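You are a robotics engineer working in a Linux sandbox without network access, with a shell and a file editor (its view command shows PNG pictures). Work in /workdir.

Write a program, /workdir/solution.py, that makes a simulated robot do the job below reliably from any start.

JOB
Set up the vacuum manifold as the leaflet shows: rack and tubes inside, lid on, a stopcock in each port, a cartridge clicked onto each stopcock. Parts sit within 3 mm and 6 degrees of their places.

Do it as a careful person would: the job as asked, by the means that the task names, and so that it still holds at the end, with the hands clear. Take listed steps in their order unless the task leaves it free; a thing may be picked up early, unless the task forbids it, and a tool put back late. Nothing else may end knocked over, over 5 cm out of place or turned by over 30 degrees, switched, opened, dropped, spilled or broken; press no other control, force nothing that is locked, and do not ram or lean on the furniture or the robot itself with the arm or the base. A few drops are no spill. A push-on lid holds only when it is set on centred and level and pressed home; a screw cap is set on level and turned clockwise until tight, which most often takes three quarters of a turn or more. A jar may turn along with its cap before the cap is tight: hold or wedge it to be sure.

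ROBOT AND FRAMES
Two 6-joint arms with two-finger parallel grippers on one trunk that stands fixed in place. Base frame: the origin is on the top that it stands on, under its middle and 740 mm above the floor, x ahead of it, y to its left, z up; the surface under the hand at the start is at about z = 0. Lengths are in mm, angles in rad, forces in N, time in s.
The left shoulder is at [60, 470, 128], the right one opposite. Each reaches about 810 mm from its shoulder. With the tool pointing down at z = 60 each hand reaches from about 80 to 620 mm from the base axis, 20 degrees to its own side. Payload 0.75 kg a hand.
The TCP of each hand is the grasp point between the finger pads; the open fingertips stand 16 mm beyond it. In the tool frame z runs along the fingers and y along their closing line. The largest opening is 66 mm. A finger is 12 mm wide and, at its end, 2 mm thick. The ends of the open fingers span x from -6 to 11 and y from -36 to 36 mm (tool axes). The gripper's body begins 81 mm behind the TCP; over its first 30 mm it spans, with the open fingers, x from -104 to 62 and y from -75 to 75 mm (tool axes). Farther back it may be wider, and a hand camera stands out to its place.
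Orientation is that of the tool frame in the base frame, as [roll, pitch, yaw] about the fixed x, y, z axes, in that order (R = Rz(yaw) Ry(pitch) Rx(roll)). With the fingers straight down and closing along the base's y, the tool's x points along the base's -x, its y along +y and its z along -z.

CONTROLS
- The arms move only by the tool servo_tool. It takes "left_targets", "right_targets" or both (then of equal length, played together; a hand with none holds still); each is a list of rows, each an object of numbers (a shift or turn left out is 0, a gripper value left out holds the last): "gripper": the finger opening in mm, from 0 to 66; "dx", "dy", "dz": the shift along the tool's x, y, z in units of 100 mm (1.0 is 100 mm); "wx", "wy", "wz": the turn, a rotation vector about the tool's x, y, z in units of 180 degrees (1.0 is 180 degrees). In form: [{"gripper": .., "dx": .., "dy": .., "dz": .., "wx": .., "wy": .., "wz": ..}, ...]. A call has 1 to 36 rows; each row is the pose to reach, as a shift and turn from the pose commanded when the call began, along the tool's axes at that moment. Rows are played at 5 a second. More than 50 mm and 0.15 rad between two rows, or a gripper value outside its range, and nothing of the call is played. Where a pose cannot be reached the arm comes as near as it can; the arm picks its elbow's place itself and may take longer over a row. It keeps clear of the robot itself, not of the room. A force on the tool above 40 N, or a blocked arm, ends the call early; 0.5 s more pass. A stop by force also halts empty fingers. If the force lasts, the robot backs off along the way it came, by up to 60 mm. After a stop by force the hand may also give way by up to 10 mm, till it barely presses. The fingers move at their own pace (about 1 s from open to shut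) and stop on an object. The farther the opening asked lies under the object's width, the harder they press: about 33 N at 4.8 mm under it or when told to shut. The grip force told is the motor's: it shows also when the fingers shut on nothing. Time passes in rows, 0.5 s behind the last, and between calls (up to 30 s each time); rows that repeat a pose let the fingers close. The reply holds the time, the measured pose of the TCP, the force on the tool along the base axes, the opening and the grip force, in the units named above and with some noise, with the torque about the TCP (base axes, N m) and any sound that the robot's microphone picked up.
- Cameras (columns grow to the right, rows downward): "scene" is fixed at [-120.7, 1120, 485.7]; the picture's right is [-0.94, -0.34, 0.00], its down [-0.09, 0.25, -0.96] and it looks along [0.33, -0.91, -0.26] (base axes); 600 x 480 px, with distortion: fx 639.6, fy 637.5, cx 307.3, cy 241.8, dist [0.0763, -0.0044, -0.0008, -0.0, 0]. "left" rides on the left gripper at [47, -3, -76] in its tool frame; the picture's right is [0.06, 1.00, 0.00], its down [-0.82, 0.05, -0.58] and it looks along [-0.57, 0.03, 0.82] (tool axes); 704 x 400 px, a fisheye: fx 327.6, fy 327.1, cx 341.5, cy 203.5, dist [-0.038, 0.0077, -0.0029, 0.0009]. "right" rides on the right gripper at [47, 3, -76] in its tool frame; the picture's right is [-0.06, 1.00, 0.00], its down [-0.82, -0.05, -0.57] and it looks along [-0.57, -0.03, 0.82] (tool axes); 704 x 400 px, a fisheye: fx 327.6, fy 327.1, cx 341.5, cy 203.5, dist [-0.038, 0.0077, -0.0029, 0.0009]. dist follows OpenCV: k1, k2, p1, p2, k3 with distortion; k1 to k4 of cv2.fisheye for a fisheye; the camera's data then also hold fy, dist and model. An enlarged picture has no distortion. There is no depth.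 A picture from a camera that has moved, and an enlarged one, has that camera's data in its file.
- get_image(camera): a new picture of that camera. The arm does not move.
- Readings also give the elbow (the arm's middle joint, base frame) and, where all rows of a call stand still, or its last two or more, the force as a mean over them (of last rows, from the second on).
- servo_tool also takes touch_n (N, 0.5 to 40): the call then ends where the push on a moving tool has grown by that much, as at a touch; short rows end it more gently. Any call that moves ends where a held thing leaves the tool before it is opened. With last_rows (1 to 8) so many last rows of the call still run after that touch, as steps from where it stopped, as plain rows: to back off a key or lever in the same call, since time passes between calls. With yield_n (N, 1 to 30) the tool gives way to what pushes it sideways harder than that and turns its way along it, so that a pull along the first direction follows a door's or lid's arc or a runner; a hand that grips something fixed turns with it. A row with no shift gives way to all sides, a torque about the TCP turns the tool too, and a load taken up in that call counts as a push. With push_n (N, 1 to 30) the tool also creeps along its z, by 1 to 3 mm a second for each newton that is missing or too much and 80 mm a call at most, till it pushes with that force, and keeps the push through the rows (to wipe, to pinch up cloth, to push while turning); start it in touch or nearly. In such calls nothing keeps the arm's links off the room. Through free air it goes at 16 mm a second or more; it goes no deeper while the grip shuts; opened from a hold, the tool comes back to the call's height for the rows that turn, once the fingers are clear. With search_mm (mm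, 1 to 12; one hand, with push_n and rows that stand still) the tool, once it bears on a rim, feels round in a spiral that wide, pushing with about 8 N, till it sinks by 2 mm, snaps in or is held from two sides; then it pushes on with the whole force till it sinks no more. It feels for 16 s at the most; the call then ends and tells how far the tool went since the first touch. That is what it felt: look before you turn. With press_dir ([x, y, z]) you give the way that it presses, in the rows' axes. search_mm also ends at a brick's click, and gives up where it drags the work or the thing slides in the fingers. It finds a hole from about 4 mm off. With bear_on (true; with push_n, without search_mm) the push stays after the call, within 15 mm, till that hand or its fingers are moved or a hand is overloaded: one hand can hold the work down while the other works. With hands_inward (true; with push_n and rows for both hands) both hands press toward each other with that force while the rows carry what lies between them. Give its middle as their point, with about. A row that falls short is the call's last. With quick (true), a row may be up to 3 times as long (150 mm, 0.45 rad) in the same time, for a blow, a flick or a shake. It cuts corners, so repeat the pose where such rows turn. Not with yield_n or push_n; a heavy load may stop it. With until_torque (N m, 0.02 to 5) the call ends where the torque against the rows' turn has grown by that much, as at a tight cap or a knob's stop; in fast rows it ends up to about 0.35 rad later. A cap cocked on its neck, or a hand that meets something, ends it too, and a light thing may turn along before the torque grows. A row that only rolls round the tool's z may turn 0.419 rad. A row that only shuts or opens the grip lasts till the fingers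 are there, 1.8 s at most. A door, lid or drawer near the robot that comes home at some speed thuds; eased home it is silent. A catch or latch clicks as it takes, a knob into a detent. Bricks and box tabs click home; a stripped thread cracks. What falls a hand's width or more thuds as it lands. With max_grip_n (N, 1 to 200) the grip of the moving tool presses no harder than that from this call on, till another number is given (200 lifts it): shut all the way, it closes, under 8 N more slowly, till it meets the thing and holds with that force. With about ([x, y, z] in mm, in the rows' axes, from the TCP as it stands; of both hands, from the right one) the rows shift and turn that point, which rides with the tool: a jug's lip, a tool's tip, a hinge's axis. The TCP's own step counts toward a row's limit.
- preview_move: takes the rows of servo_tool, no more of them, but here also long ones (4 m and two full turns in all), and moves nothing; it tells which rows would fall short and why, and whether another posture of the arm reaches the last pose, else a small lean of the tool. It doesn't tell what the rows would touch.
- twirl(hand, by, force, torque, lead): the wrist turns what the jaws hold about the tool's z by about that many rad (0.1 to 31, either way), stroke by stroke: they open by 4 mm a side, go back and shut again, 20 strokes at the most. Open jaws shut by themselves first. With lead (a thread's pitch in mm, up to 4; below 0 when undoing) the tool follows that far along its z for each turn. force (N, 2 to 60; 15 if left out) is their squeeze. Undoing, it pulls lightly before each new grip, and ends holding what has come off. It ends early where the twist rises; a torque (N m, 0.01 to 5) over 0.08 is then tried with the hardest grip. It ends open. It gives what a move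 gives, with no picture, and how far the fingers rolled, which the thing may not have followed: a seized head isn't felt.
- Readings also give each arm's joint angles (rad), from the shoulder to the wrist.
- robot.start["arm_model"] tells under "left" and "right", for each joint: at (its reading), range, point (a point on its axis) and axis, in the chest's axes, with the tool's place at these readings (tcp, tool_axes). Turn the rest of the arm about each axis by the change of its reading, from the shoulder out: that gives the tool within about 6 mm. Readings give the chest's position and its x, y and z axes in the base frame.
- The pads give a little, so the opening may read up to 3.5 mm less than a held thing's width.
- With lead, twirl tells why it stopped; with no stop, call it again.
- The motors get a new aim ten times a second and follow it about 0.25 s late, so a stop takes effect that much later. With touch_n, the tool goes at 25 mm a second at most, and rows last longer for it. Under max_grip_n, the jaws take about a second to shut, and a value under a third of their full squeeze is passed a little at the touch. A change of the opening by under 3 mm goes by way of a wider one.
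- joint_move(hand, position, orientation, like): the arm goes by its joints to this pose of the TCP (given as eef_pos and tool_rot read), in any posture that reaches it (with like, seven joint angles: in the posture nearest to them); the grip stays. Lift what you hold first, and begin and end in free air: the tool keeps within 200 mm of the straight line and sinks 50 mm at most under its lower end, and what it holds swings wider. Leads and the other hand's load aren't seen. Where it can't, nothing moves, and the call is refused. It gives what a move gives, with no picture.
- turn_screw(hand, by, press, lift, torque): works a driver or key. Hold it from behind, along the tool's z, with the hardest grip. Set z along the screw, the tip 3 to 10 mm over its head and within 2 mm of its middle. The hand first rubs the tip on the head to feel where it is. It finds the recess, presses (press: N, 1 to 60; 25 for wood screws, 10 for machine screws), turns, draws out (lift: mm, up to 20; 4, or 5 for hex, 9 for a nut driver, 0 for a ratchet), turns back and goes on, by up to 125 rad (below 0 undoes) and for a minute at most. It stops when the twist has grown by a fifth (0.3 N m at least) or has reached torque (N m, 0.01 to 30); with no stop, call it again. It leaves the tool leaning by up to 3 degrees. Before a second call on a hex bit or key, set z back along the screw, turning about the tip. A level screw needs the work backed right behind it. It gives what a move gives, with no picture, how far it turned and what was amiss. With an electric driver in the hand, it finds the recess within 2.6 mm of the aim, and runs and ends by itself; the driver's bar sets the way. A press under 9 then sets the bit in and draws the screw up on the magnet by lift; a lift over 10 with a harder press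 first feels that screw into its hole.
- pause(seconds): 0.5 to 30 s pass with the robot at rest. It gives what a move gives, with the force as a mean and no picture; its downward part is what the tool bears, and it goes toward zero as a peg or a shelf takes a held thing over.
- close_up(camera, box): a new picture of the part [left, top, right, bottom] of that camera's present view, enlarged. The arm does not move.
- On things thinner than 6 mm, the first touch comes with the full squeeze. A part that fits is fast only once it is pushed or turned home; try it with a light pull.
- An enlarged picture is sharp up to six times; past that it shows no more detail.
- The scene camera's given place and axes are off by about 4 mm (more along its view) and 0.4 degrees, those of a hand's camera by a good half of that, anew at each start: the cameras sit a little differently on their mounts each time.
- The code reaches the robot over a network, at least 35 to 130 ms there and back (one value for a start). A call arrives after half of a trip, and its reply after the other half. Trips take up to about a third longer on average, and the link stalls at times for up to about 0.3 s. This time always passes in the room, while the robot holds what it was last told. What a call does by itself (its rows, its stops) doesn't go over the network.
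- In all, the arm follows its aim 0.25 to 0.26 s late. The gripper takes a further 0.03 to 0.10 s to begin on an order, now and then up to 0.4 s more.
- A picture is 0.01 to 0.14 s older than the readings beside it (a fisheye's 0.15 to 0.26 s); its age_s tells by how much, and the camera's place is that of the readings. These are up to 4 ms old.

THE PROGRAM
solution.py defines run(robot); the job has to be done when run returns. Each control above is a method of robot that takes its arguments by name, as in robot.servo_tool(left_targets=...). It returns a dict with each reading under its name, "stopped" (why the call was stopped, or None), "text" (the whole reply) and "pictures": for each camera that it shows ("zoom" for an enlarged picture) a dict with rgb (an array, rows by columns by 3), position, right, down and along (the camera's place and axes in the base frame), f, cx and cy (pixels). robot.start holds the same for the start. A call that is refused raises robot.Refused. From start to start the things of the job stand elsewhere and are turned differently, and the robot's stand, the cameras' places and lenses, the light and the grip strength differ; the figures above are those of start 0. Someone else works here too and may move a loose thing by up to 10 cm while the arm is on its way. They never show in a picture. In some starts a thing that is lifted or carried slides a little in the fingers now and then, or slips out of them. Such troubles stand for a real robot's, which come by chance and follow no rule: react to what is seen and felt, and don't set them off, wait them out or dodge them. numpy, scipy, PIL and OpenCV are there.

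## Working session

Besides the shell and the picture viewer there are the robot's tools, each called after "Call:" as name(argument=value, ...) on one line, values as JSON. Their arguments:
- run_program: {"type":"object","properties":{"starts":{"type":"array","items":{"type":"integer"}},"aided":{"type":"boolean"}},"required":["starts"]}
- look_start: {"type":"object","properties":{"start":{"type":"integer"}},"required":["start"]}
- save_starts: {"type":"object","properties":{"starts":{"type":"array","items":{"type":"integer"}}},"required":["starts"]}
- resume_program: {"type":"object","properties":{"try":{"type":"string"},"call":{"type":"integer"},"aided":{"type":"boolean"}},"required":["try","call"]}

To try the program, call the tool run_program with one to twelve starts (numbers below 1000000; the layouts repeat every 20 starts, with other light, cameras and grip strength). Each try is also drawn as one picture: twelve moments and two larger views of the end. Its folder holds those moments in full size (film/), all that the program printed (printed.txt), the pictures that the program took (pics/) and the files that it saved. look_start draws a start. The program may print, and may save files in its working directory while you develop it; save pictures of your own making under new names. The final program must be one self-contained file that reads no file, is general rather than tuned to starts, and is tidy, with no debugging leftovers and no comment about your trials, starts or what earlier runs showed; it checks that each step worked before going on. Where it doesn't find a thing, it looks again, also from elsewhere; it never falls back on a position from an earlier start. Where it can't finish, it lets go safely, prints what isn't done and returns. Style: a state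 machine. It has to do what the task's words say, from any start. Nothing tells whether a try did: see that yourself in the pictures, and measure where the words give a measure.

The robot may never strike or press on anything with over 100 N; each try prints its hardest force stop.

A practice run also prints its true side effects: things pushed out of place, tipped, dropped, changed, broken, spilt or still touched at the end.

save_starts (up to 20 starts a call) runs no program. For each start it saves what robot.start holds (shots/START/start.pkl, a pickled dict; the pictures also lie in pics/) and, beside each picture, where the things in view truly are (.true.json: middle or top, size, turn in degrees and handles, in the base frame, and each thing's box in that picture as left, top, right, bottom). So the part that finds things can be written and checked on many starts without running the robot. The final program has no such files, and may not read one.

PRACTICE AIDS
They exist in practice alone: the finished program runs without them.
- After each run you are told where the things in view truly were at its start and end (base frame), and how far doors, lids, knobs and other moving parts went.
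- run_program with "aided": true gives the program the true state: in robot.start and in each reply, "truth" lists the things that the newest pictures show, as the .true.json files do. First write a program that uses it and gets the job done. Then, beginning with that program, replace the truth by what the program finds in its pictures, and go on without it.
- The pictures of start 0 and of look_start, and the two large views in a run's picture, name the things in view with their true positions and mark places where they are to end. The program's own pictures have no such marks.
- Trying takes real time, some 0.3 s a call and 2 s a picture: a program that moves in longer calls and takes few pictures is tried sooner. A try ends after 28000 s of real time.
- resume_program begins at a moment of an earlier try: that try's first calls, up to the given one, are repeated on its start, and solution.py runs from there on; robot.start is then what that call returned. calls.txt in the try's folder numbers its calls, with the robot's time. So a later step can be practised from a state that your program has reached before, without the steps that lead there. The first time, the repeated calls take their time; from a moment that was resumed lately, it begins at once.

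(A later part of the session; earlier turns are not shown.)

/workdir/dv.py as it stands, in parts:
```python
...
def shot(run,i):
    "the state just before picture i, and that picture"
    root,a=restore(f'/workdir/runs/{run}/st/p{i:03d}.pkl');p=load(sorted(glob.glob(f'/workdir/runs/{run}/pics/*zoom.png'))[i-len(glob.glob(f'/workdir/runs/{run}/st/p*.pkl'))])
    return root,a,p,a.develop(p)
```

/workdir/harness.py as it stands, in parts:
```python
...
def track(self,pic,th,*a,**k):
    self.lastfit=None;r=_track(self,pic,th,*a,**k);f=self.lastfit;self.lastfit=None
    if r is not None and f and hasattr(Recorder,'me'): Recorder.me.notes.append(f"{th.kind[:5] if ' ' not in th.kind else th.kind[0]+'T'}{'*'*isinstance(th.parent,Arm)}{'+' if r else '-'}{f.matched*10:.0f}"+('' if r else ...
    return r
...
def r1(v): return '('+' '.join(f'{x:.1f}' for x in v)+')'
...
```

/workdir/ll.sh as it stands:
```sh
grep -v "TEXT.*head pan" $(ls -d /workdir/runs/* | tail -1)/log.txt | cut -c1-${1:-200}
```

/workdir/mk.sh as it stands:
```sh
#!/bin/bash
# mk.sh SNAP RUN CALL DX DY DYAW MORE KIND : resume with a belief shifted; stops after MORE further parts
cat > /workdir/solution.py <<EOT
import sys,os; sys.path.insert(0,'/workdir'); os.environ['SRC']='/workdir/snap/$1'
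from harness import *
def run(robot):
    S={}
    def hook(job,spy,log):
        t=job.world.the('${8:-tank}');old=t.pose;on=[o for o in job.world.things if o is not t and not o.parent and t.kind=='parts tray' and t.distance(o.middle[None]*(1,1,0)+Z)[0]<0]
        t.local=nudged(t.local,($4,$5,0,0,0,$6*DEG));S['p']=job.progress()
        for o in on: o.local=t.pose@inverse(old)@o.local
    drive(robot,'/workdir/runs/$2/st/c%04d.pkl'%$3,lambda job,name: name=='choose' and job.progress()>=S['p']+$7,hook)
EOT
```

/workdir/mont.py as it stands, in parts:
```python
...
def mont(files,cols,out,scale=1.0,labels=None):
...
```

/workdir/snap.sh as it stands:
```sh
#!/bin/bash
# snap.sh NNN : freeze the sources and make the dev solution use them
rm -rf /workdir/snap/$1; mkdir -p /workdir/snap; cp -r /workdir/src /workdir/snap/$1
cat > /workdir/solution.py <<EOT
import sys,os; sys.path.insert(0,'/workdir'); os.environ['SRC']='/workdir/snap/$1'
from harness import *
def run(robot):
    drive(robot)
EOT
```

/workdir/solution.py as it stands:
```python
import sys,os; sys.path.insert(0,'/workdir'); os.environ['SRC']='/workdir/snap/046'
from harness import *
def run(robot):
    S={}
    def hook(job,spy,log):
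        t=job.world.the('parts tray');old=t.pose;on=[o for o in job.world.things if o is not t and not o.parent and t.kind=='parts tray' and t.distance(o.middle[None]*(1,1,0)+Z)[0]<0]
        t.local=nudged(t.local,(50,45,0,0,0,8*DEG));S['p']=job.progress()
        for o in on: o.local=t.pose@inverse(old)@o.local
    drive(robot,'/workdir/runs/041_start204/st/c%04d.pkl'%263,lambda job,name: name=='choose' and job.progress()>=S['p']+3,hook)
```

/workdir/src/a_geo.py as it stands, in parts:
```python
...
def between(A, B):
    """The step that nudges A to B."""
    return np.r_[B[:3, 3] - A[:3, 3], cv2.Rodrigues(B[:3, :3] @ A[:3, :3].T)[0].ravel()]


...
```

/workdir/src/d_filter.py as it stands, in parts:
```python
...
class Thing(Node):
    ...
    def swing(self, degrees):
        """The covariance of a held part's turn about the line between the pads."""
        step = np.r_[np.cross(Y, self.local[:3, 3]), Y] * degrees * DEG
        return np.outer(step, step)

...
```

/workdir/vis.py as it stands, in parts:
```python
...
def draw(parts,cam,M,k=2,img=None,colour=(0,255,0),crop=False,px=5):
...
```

Call:
resume_program(try="041_start204", call=143, aided=true)

```text
start 204: the program ran to its end; ended at 472 s after 72 calls; force stops 0; side effects: none; picture: runs/046_start204/film.png
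truly, at the start (base frame, mm): vacuum tank middle [333.0, 7.0, 61.0], turned -173.0 degrees; collection rack middle [181.0, 258.0, 52.0], turned -96.0 degrees; collection tube middle [302.0, 307.0, 49.0], turned -96.0 degrees; collection tube middle [295.0, 245.0, 49.0], turned -96.0 degrees; collection tube middle [288.0, 184.0, 49.0], turned -96.0 degrees; collection tube middle [386.0, 297.0, 49.0], turned -96.0 degrees; collection tube middle [380.0, 236.0, 49.0], turned -96.0 degrees; collection tube middle [373.0, 174.0, 49.0], turned -96.0 degrees; manifold lid middle [245.0, -280.0, 24.0], turned -90.0 degrees; stopcock middle [120.0, -135.0, 19.0], turned -70.0 degrees; stopcock middle [531.0, -397.0, 12.0], turned 85.0 degrees; stopcock middle [412.0, -96.0, 19.0], turned -167.0 degrees; stopcock middle [487.0, -26.0, 19.0], turned -56.0 degrees; stopcock middle [406.0, -301.0, 23.0], turned -155.0 degrees; stopcock middle [322.0, -156.0, 19.0], turned -49.0 degrees; extraction cartridge middle [405.0, -242.0, 12.0], turned -23.0 degrees
truly, at the end (base frame, mm): vacuum tank middle [333.0, 7.0, 61.0], turned -173.0 degrees; collection rack middle [331.0, -3.0, 63.0], turned 7.0 degrees; collection tube middle [301.0, 307.0, 49.0], turned -96.0 degrees; collection tube middle [295.0, 245.0, 49.0], turned -96.0 degrees; collection tube middle [288.0, 184.0, 49.0], turned -96.0 degrees; collection tube middle [412.0, 8.0, 64.0], turned -104.0 degrees; collection tube middle [383.0, 3.0, 64.0], turned -83.0 degrees; collection tube middle [352.0, 0.0, 64.0], turned -94.0 degrees; manifold lid middle [245.0, -280.0, 24.0], turned -90.0 degrees; stopcock middle [120.0, -135.0, 19.0], turned -70.0 degrees; stopcock middle [531.0, -397.0, 12.0], turned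 85.0 degrees; stopcock middle [412.0, -96.0, 19.0], turned -167.0 degrees; stopcock middle [487.0, -26.0, 19.0], turned -56.0 degrees; stopcock middle [406.0, -301.0, 23.0], turned -155.0 degrees; stopcock middle [322.0, -156.0, 19.0], turned -49.0 degrees; extraction cartridge middle [405.0, -242.0, 12.0], turned -23.0 degrees
cpu 6 [1, 3, 0, 0, 0] troubles 1
```

```bash
cd /workdir; ./ll.sh; ./mk.sh 046 041_start204 87 50 45 -8 2 "tube tray"
```

```text
c143 p0 323s carry (16.2 -67.3 105.1)(-3.0 -17.5 -3.2) tube*-7(c0.7l0.0s4) rack-1(c0.1l0.1s4) tank-1(c0.1l0.1s0) rack-1(c0.0l0.0s4) tube-0(c0.0l0.0s0)
c148 p2 336s find_owner rack-1(c0.0l0.1s0) tT+7 pT+7 NEW:tank82
c151 p3 348s carry (-3.6 -1.7 64.4)(-0.5 -0.3 0.3) tube*-6(c0.6l0.1s3) rack+8 tank+7
c154 p4 351s align (-2.3 -2.6 60.2)(-0.2 0.0 0.2) tube*-6(c0.6l0.1s5) rack+8 tank+7
c156 p5 361s insert (-2.6 -0.4 49.8)(0.6 0.5 0.2) 
!! the tube did not go in
c160 p5 361s jammed 
c160 p5 363s align (-1.8 -0.9 60.3)(-0.2 0.2 0.0) tube*-7(c0.7l0.1s2) rack+9 tank-5(c0.5l0.4s0)
c162 p6 400s insert (-4.3 2.0 49.0)(0.9 0.5 0.3) 
!! the tube did not go in
c178 p6 400s jammed 
c178 p6 402s align (-5.7 -2.8 59.6)(0.0 0.1 0.2) tube*-6(c0.6l0.1s3) rack+8 tank-2(c0.3l0.2s0)
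c180 p7 440s insert (-1.9 0.2 49.8)(0.9 0.4 0.2) 
!! the tube did not go in
!! jammed: taking it out for a new approach
c196 p7 440s jammed 
c196 p7 440s recover 
c197 p7 443s lift (8.6 0.1 -3.0)(-0.1 6.8 0.2) gap 14.5 tube*+8 rack+9 tank+7
c199 p8 451s carry (3.3 1.2 67.0)(-0.0 -0.3 -0.3) rack+6 tank+7 tT-5(c0.5l0.4s1) tube*+8 rack+10 tank+7
c204 p10 454s align (3.2 0.4 60.4)(0.1 -0.2 -0.3) tube*+8 rack+10 tank+7
c206 p11 464s insert (1.0 -0.2 1.0)(-0.1 -0.0 -0.2) 
c209 p11 467s press (0.9 -0.5 1.8)(-0.1 -0.2 -0.4) tube*+8 rack+10
c212 p12 472s release (1.2 0.2 1.8)(-0.0 -0.2 -0.3) 
c214 p12 472s check (1.2 -0.3 0.8)(0.1 -0.0 -0.4) rack+10 tube+8
```

Call:
resume_program(try="041_start204", call=87, aided=true)

```text
start 204: the program ran to its end; ended at 306 s after 55 calls; force stops 0; side effects: none; picture: runs/047_start204/film.png
truly, at the start (base frame, mm): vacuum tank middle [333.0, 7.0, 61.0], turned -173.0 degrees; collection rack middle [181.0, 258.0, 52.0], turned -96.0 degrees; collection tube middle [302.0, 307.0, 49.0], turned -96.0 degrees; collection tube middle [295.0, 245.0, 49.0], turned -96.0 degrees; collection tube middle [288.0, 184.0, 49.0], turned -96.0 degrees; collection tube middle [386.0, 297.0, 49.0], turned -96.0 degrees; collection tube middle [380.0, 236.0, 49.0], turned -96.0 degrees; collection tube middle [373.0, 174.0, 49.0], turned -96.0 degrees; manifold lid middle [245.0, -280.0, 24.0], turned -90.0 degrees; stopcock middle [120.0, -135.0, 19.0], turned -70.0 degrees; stopcock middle [531.0, -397.0, 12.0], turned 85.0 degrees; stopcock middle [412.0, -96.0, 19.0], turned -167.0 degrees; stopcock middle [487.0, -26.0, 19.0], turned -56.0 degrees; stopcock middle [406.0, -301.0, 23.0], turned -155.0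 degrees; stopcock middle [322.0, -156.0, 19.0], turned -49.0 degrees; extraction cartridge middle [405.0, -242.0, 12.0], turned -23.0 degrees
truly, at the end (base frame, mm): vacuum tank middle [333.0, 7.0, 61.0], turned -173.0 degrees; collection rack middle [333.0, -1.0, 63.0], turned 7.0 degrees; collection tube middle [302.0, 307.0, 49.0], turned -96.0 degrees; collection tube middle [295.0, 245.0, 49.0], turned -96.0 degrees; collection tube middle [288.0, 184.0, 49.0], turned -96.0 degrees; collection tube middle [386.0, 297.0, 49.0], turned -96.0 degrees; collection tube middle [414.0, 9.0, 64.0], turned 167.0 degrees; collection tube middle [384.0, 5.0, 64.0], turned -84.0 degrees; manifold lid middle [245.0, -280.0, 24.0], turned -90.0 degrees; stopcock middle [120.0, -135.0, 19.0], turned -70.0 degrees; stopcock middle [531.0, -397.0, 12.0], turned 85.0 degrees; stopcock middle [412.0, -96.0, 19.0], turned -167.0 degrees; stopcock middle [487.0, -26.0, 19.0], turned -56.0 degrees; stopcock middle [406.0, -301.0, 23.0], turned -155.0 degrees; stopcock middle [322.0, -156.0, 19.0], turned -49.0 degrees; extraction cartridge middle [405.0, -242.0, 12.0], turned -23.0 degrees
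cpu 8 [1, 2, 0, 0, 0] troubles 1
```

```bash
cd /workdir; ./ll.sh; ./mk.sh 046 041_start204 263 50 45 8 3 "parts tray"
```

```text
c87 p0 206s approach (0.3 -0.8 71.2)(0.0 -0.2 0.1) gap 66.0 tube-4(c0.4l0.1s15) tube-3(c0.3l0.1s12) tT-1(c0.1l0.0s1) tube-2(c0.2l0.0s0)
!! miss: the tube did not show where it was
c91 p2 209s miss tube-2(c0.2l0.0s9) tube-5(c0.5l0.4s3) tT-1(c0.1l0.0s5)
c93 p3 209s recover 
c93 p3 209s search 
c93 p3 209s choose 
c93 p3 213s survey tank+9 NEW:tube 83
c96 p4 213s search 
c96 p4 213s choose == tube at (380.9 235.1 49.0) left cost 3.8 tilt 15 seat (-82.0 0.0 4.0) 
c96 p4 222s approach (-0.3 -0.9 69.6)(0.1 -0.0 -0.1) gap 26.1 tube+10 tT+9
c100 p5 225s close_in (0.1 -1.7 26.0)(0.2 0.0 -0.0) gap 26.1 tube+10
c102 p6 230s grasp (-0.8 -0.3 0.4)(0.2 -0.0 -0.2) gap 14.3 
c104 p6 234s lift (-1.0 -1.3 0.8)(0.9 0.0 -0.4) gap 14.3 tube*+9
c106 p7 241s carry (-0.4 3.7 70.5)(0.4 1.5 -0.3) tube*+6 tank-4(c0.2l0.2s6) rack+8
c108 p8 244s align (1.0 -1.2 63.5)(0.0 -0.1 0.0) tube*+7 tank-5(c0.6l0.2s2)
c110 p9 255s insert (-0.7 1.5 0.7)(0.2 0.1 -0.2) 
c113 p9 257s press (1.0 -0.3 1.1)(-0.7 -1.1 -0.3) tube*+8 rack+9 tank+8
c116 p10 262s release (1.0 -0.3 1.5)(-0.7 -1.2 -0.3) 
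c118 p10 262s check (2.0 -0.7 0.7)(-0.0 -0.9 -0.1) tube+9 rack+9 tank+6
c119 p11 262s choose == tube at (374.2 173.1 49.0) left cost 2.9 tilt 15 seat (-52.0 0.0 4.0) 
c119 p11 269s approach (-0.2 -1.9 71.8)(0.3 -0.2 -0.0) gap 26.2 tube+9
c123 p12 272s close_in (-1.4 -0.8 23.9)(0.2 -0.3 -0.1) gap 26.2 tube+9
c125 p13 277s grasp (-1.8 0.2 0.7)(-0.2 -0.1 -0.2) gap 14.2 
c127 p13 281s lift (-1.9 -0.5 0.8)(0.3 -0.1 -0.3) gap 14.2 tube*+8
c129 p14 285s carry (-1.0 -2.1 71.0)(0.1 0.1 0.2) tube*+8 tank+7 rack+10
c131 p15 288s align (-1.7 0.7 59.0)(0.0 0.0 0.1) tube*+8 tank-6(c0.4l0.3s2) rack+10
c133 p16 298s insert (-1.2 -0.0 0.4)(0.0 0.3 -0.2) 
c136 p16 301s press (0.0 0.0 0.6)(-0.1 0.1 -0.3) tube*+8 rack+6
c139 p17 306s release (-1.1 -0.1 0.9)(-0.2 0.4 -0.1) 
c141 p17 306s check (-0.3 0.1 0.5)(0.0 0.4 -0.2) rack+10 tube+9 tank+6
```

Call:
resume_program(try="041_start204", call=263, aided=true)

```text
start 204: the program ran to its end; ended at 755 s after 110 calls; force stops 0; side effects: none; picture: runs/048_start204/film.png
truly, at the start (base frame, mm): vacuum tank middle [333.0, 7.0, 61.0], turned -173.0 degrees; collection rack middle [181.0, 258.0, 52.0], turned -96.0 degrees; collection tube middle [302.0, 307.0, 49.0], turned -96.0 degrees; collection tube middle [295.0, 245.0, 49.0], turned -96.0 degrees; collection tube middle [288.0, 184.0, 49.0], turned -96.0 degrees; collection tube middle [386.0, 297.0, 49.0], turned -96.0 degrees; collection tube middle [380.0, 236.0, 49.0], turned -96.0 degrees; collection tube middle [373.0, 174.0, 49.0], turned -96.0 degrees; manifold lid middle [245.0, -280.0, 24.0], turned -90.0 degrees; stopcock middle [120.0, -135.0, 19.0], turned -70.0 degrees; stopcock middle [531.0, -397.0, 12.0], turned 85.0 degrees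; stopcock middle [412.0, -96.0, 19.0], turned -167.0 degrees; stopcock middle [487.0, -26.0, 19.0], turned -56.0 degrees; stopcock middle [406.0, -301.0, 23.0], turned -155.0 degrees; stopcock middle [322.0, -156.0, 19.0], turned -49.0 degrees; extraction cartridge middle [405.0, -242.0, 12.0], turned -23.0 degrees
truly, at the end (base frame, mm): vacuum tank middle [333.0, 7.0, 61.0], turned -173.0 degrees; collection rack middle [334.0, 0.0, 63.0], turned 7.0 degrees; collection tube middle [283.0, -6.0, 64.0], turned -103.0 degrees; collection tube middle [312.0, -3.0, 64.0], turned -84.0 degrees; collection tube middle [252.0, -9.0, 64.0], turned -83.0 degrees; collection tube middle [415.0, 10.0, 64.0], turned -104.0 degrees; collection tube middle [386.0, 5.0, 64.0], turned -83.0 degrees; collection tube middle [356.0, 3.0, 64.0], turned -84.0 degrees; manifold lid middle [334.0, -3.0, 134.0], turned -173.0 degrees; stopcock middle [153.0, -152.0, 5.0], turned -159.0 degrees; stopcock middle [531.0, -397.0, 12.0], turned 85.0 degrees; stopcock middle [416.0, 10.0, 151.0], turned -174.0 degrees; stopcock middle [356.0, 3.0, 151.0], turned -173.0 degrees; stopcock middle [406.0, -301.0, 23.0], turned -155.0 degrees; stopcock middle [322.0, -156.0, 19.0], turned -49.0 degrees; extraction cartridge middle [405.0, -242.0, 12.0], turned -23.0 degrees
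cpu 18 [1, 6, 1, 2, 0] troubles 2
```

```bash
cd /workdir; ./ll.sh
```

```text
c263 p0 547s approach (1.1 -1.0 71.2)(-0.0 -0.2 -0.2) gap 65.6 lid-3(c0.3l0.2s2) stopc+9 lid-2(c0.2l0.2s3) tank+6 cartr-3(c0.3l0.2s0) stopc+9
!! miss: the lid did not show where it was
c267 p2 552s miss lid-2(c0.2l0.2s0) pT-1(c0.1l0.1s0) cartr-2(c0.0l0.1s0) cartr+8 cartr-2(c0.0l0.3s0) stopc-2(c0.0l0.1s0) stopc+8 cartr+7
c269 p3 552s recover 
c269 p3 566s search cartr-2(c0.0l0.1s3) pT-1(c0.1l0.0s1) tank+10 cartr-7(c0.3l0.4s2) tube+9 tank+6 pT-1(c0.1l0.1s0) stopc-2(c0.1l0.1s0) cartr-3(c0.0l0.0s0)
c277 p6 566s search 
c277 p6 566s choose 
c277 p6 576s survey rack-6(c0.5l0.6s3) pT-1(c0.1l0.1s1) tank+7 tT+8 leafl+7 NEW:parts75 NEW:lid93
c280 p7 579s search cartr+9 tank+6 cartr+9 tank+7 stopc+8
c283 p9 579s search 
c283 p9 579s choose == lid at (243.0 -281.7 23.8) right cost 3.4 tilt 0 seat (0.0 0.0 114.0) 
c283 p9 588s approach (-0.8 0.7 68.1)(-0.1 0.2 0.0) gap 42.4 lid+9
c287 p10 591s close_in (-0.0 0.8 25.3)(-0.1 -0.2 0.2) gap 42.4 lid+9
c289 p11 596s grasp (-0.1 0.0 0.1)(-0.0 0.0 0.3) gap 31.6 
c291 p11 600s lift (-0.1 0.0 -0.1)(-0.1 -0.2 0.2) gap 31.6 lid*+8
c293 p12 615s carry (1.1 -0.5 23.3)(0.2 0.1 0.1) lid*+9 tank+8 tube+7 lid*+9 rack+9 tank+8 tube+8 tube+9 tube-6(c0.6l0.6s1) tube+8 tube+9 tube+8 lid*+8 tT-4(c0.4l0.3s2)
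c300 p15 617s align (1.3 0.8 12.7)(0.4 -0.0 0.1) lid*+8
c302 p16 626s insert (0.7 -0.5 0.5)(-0.2 -0.1 0.1) 
c306 p16 630s press (0.5 0.6 -1.3)(-0.1 0.3 0.0) lid*+8
c309 p17 635s release (-0.7 -1.8 -2.6)(-0.4 0.3 -0.1) 
c311 p17 635s check (-0.2 -0.7 -1.9)(-0.3 0.4 0.0) lid+8 stopc+9
c312 p18 635s choose == stopcock at (411.4 -99.7 17.9) right cost 3.3 tilt 30 seat (82.0 0.0 18.8) 
c312 p18 644s approach (-1.9 0.8 70.7)(-0.2 0.1 0.0) gap 22.8 stopc+8 tank+9
c316 p19 647s close_in (-1.2 -1.9 26.6)(-0.1 -0.3 -0.2) gap 22.8 stopc+9 tank+6
c318 p20 652s grasp (2.1 0.1 1.0)(-0.3 0.1 0.0) gap 11.2 
c320 p20 656s lift (1.7 0.0 -0.0)(-0.5 0.7 -0.6) gap 11.2 stopc*+9 tank+9
c322 p21 660s carry (-2.6 -0.8 36.3)(-0.0 -0.5 0.3) stopc*+9 lid+8
c324 p22 662s align (-0.9 -0.0 20.1)(-0.3 -0.0 -0.1) stopc*+9
c326 p23 671s insert (0.1 -1.2 2.3)(-0.1 -0.2 -0.1) 
c330 p23 675s press (-0.7 -2.3 -0.6)(-0.7 -0.4 -0.2) stopc*+9
c333 p24 680s release (0.8 -1.7 -0.4)(-0.7 -0.5 -0.3) 
c335 p24 680s check (0.1 -1.4 -0.2)(-1.3 -0.5 -1.0) lid+7 stopc+8
c336 p25 680s choose == stopcock at (117.0 -135.1 15.3) right cost 3.0 tilt 15 seat (52.0 0.0 18.8) 
c336 p25 688s approach (-0.1 0.7 69.5)(-0.0 -0.2 0.1) gap 21.8 stopc+8
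c340 p26 691s close_in (0.6 -0.6 24.6)(-0.1 -0.2 0.1) gap 21.8 stopc+8
c342 p27 695s grasp (-0.2 0.3 0.6)(-0.6 0.1 -0.6) gap 10.7 
c344 p27 699s lift (-2.3 0.1 -0.4)(-0.1 -1.5 0.1) gap 10.7 stopc*+8
    STOP stopped in row 15 (right hand): the held thing left the tool; the commanded pose is now the measured one
!! carry: the right arm stopped: stopped in row 15 (right hand): the held thing left the tool; the commanded pose is now the measured one
c346 p28 703s carry (-112.5 59.8 111.6)(18.8 -7.9 33.0) 
c347 p28 704s recover 
c348 p28 704s dropped 
c348 p28 709s recover 
c350 p28 709s search 
c350 p28 709s choose == stopcock at (490.4 -26.5 15.6) right cost 6.0 tilt 45 seat (22.0 0.0 18.8) 
c350 p28 718s approach (1.1 9.0 69.0)(-0.9 -0.6 -0.6) gap 21.9 stopc+8
c355 p29 721s close_in (-1.2 -2.2 25.0)(0.0 -0.6 0.1) gap 21.9 stopc+9
c357 p30 726s grasp (0.2 -0.5 0.1)(0.5 0.0 -0.5) gap 11.1 
c359 p30 730s lift (-1.4 -0.3 -0.7)(0.3 -1.0 -0.2) gap 11.1 stopc*+9
c361 p31 736s carry (-1.9 -0.6 31.6)(0.1 0.1 0.2) stopc*+9 lid+9 stopc-6(c0.6l0.4s3)
c363 p32 739s align (-1.3 -0.2 19.0)(-0.0 0.4 0.1) stopc*+9 lid+8 stopc+8
c365 p33 746s insert (0.8 -0.5 -0.1)(-0.1 -0.0 -0.0) 
c367 p33 750s press (1.0 -0.5 0.1)(0.2 -0.1 0.3) stopc*+8 lid+8
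c370 p34 754s release (0.4 0.0 -0.3)(0.3 0.1 0.4) 
c372 p34 754s check (0.8 -0.2 -0.4)(-0.3 -0.7 0.5) lid+8 stopc+8 stopc+8
```

```bash
cd /workdir; cat > q.py <<'E'
from harness import *
run=sys.argv[1];fs=[]
_lee=Thing.leeway
for i in map(int,sys.argv[2].split(',')):
  for deg in (0,6,10):
    Thing.leeway=lambda s:_lee(s)+s.swing(deg*s.held)
    o=[]
    for rep in range(3):
        job,a,p,pic=shot(run,i);w=job.world;t=a.held;b=t.local
        r=w.track(pic,t,4);d=between(b,t.local);o.append(f'{r} {r1(d[:3])}{r1(d[3:]/DEG)}')
    print(i,deg,o)
  f=f'/tmp/o{len(fs):02d}.png';cv2.imwrite(f,draw(p['rgb'],pic,w,.62,only=(t.kind,)));fs.append(f)
mont(fs,4,'v/a.png',1)
E
OMP_NUM_THREADS=1 python q.py 046_start204 0,1,3,4,5,6,7,9
```

```text
0 0 ['False (0.0 0.0 0.0)(0.0 0.0 0.0)', 'True (6.2 4.3 -2.5)(-3.2 4.9 0.9)', 'True (9.4 3.9 -3.1)(-2.8 7.8 0.8)']
0 6 ['False (0.0 0.0 0.0)(0.0 0.0 0.0)', 'False (0.0 0.0 0.0)(0.0 0.0 0.0)', 'False (0.0 0.0 0.0)(0.0 0.0 0.0)']
0 10 ['False (0.0 0.0 0.0)(0.0 0.0 0.0)', 'False (0.0 0.0 0.0)(0.0 0.0 0.0)', 'False (0.0 0.0 0.0)(0.0 0.0 0.0)']
1 0 ['None (0.0 0.0 0.0)(0.0 0.0 0.0)', 'None (0.0 0.0 0.0)(0.0 0.0 0.0)', 'None (0.0 0.0 0.0)(0.0 0.0 0.0)']
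1 6 ['None (0.0 0.0 0.0)(0.0 0.0 0.0)', 'None (0.0 0.0 0.0)(0.0 0.0 0.0)', 'None (0.0 0.0 0.0)(0.0 0.0 0.0)']
1 10 ['None (0.0 0.0 0.0)(0.0 0.0 0.0)', 'None (0.0 0.0 0.0)(0.0 0.0 0.0)', 'None (0.0 0.0 0.0)(0.0 0.0 0.0)']
3 0 ['True (5.2 2.1 -1.2)(-1.4 5.1 0.4)', 'False (0.0 0.0 0.0)(0.0 0.0 0.0)', 'True (2.6 2.5 -0.7)(-1.6 3.6 0.5)']
3 6 ['False (0.0 0.0 0.0)(0.0 0.0 0.0)', 'False (0.0 0.0 0.0)(0.0 0.0 0.0)', 'False (0.0 0.0 0.0)(0.0 0.0 0.0)']
3 10 ['True (5.5 0.6 1.0)(-0.4 0.1 0.1)', 'False (0.0 0.0 0.0)(0.0 0.0 0.0)', 'False (0.0 0.0 0.0)(0.0 0.0 0.0)']
4 0 ['False (0.0 0.0 0.0)(0.0 0.0 0.0)', 'False (0.0 0.0 0.0)(0.0 0.0 0.0)', 'False (0.0 0.0 0.0)(0.0 0.0 0.0)']
4 6 ['False (0.0 0.0 0.0)(0.0 0.0 0.0)', 'False (0.0 0.0 0.0)(0.0 0.0 0.0)', 'False (0.0 0.0 0.0)(0.0 0.0 0.0)']
4 10 ['False (0.0 0.0 0.0)(0.0 0.0 0.0)', 'False (0.0 0.0 0.0)(0.0 0.0 0.0)', 'False (0.0 0.0 0.0)(0.0 0.0 0.0)']
5 0 ['False (0.0 0.0 0.0)(0.0 0.0 0.0)', 'False (0.0 0.0 0.0)(0.0 0.0 0.0)', 'False (0.0 0.0 0.0)(0.0 0.0 0.0)']
5 6 ['True (11.4 0.6 -3.7)(-0.5 9.0 0.1)', 'True (11.4 0.6 -3.7)(-0.5 9.0 0.1)', 'True (11.4 0.6 -3.7)(-0.5 9.0 0.1)']
5 10 ['True (11.4 0.6 -3.8)(-0.5 9.0 0.1)', 'True (11.4 0.6 -3.8)(-0.5 9.0 0.1)', 'True (11.4 0.6 -3.8)(-0.5 9.0 0.1)']
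6 0 ['True (5.3 1.5 0.8)(-1.8 -1.1 0.5)', 'False (0.0 0.0 0.0)(0.0 0.0 0.0)', 'False (0.0 0.0 0.0)(0.0 0.0 0.0)']
6 6 ['False (0.0 0.0 0.0)(0.0 0.0 0.0)', 'False (0.0 0.0 0.0)(0.0 0.0 0.0)', 'False (0.0 0.0 0.0)(0.0 0.0 0.0)']
6 10 ['False (0.0 0.0 0.0)(0.0 0.0 0.0)', 'False (0.0 0.0 0.0)(0.0 0.0 0.0)', 'False (0.0 0.0 0.0)(0.0 0.0 0.0)']
7 0 ['True (8.4 0.5 -2.8)(-0.4 6.7 0.2)', 'True (8.4 0.5 -2.8)(-0.4 6.7 0.2)', 'True (8.4 0.5 -2.8)(-0.4 6.7 0.2)']
7 6 ['True (8.5 0.5 -2.9)(-0.4 6.8 0.1)', 'True (8.5 0.5 -2.9)(-0.4 6.8 0.1)', 'True (8.5 0.5 -2.9)(-0.4 6.8 0.1)']
7 10 ['True (8.5 0.5 -2.9)(-0.4 6.8 0.1)', 'True (8.5 0.5 -2.9)(-0.4 6.8 0.1)', 'True (8.5 0.5 -2.9)(-0.4 6.8 0.1)']
9 0 ['True (0.1 -0.0 -0.1)(0.0 0.0 -0.0)', 'True (0.1 -0.0 -0.1)(0.0 0.0 -0.0)', 'True (0.1 -0.0 -0.1)(0.0 0.0 -0.0)']
9 6 ['True (0.1 -0.0 -0.1)(0.0 0.0 -0.0)', 'True (0.1 -0.0 -0.1)(0.0 0.0 -0.0)', 'True (0.1 -0.0 -0.1)(0.0 0.0 -0.0)']
9 10 ['True (0.1 -0.0 -0.1)(0.0 0.0 -0.0)', 'True (0.1 -0.0 -0.1)(0.0 0.0 -0.0)', 'True (0.1 -0.0 -0.1)(0.0 0.0 -0.0)']
```

View /workdir/v/a.png

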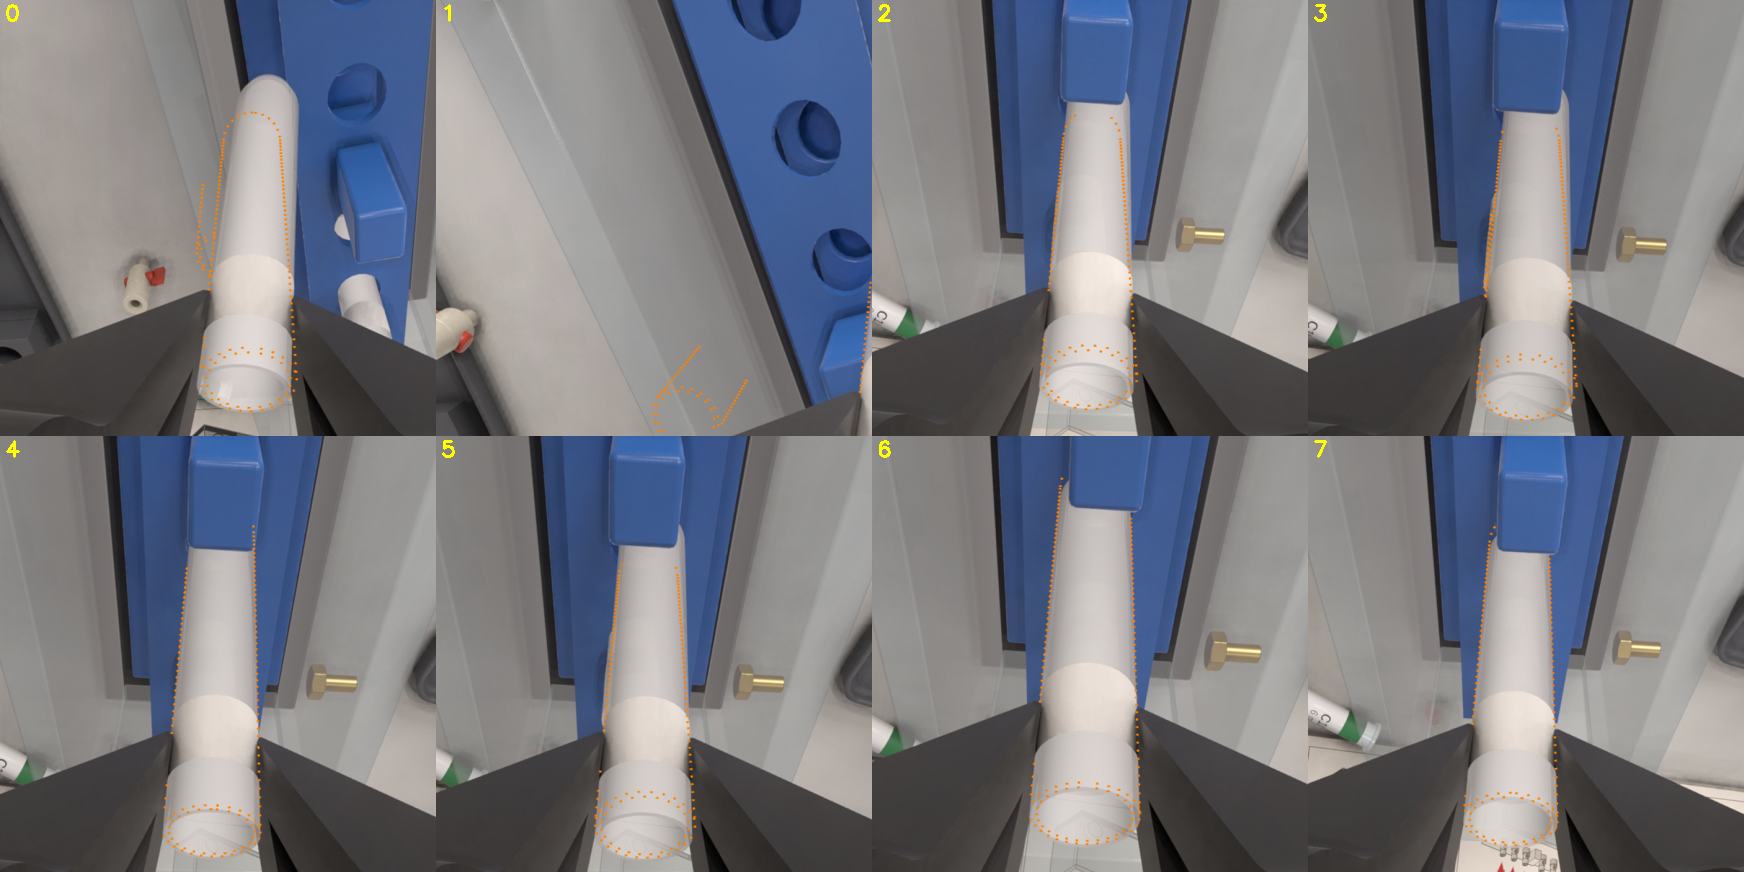

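```bash
cd /workdir; ./snap.sh 049
```

```text
(no output)
```

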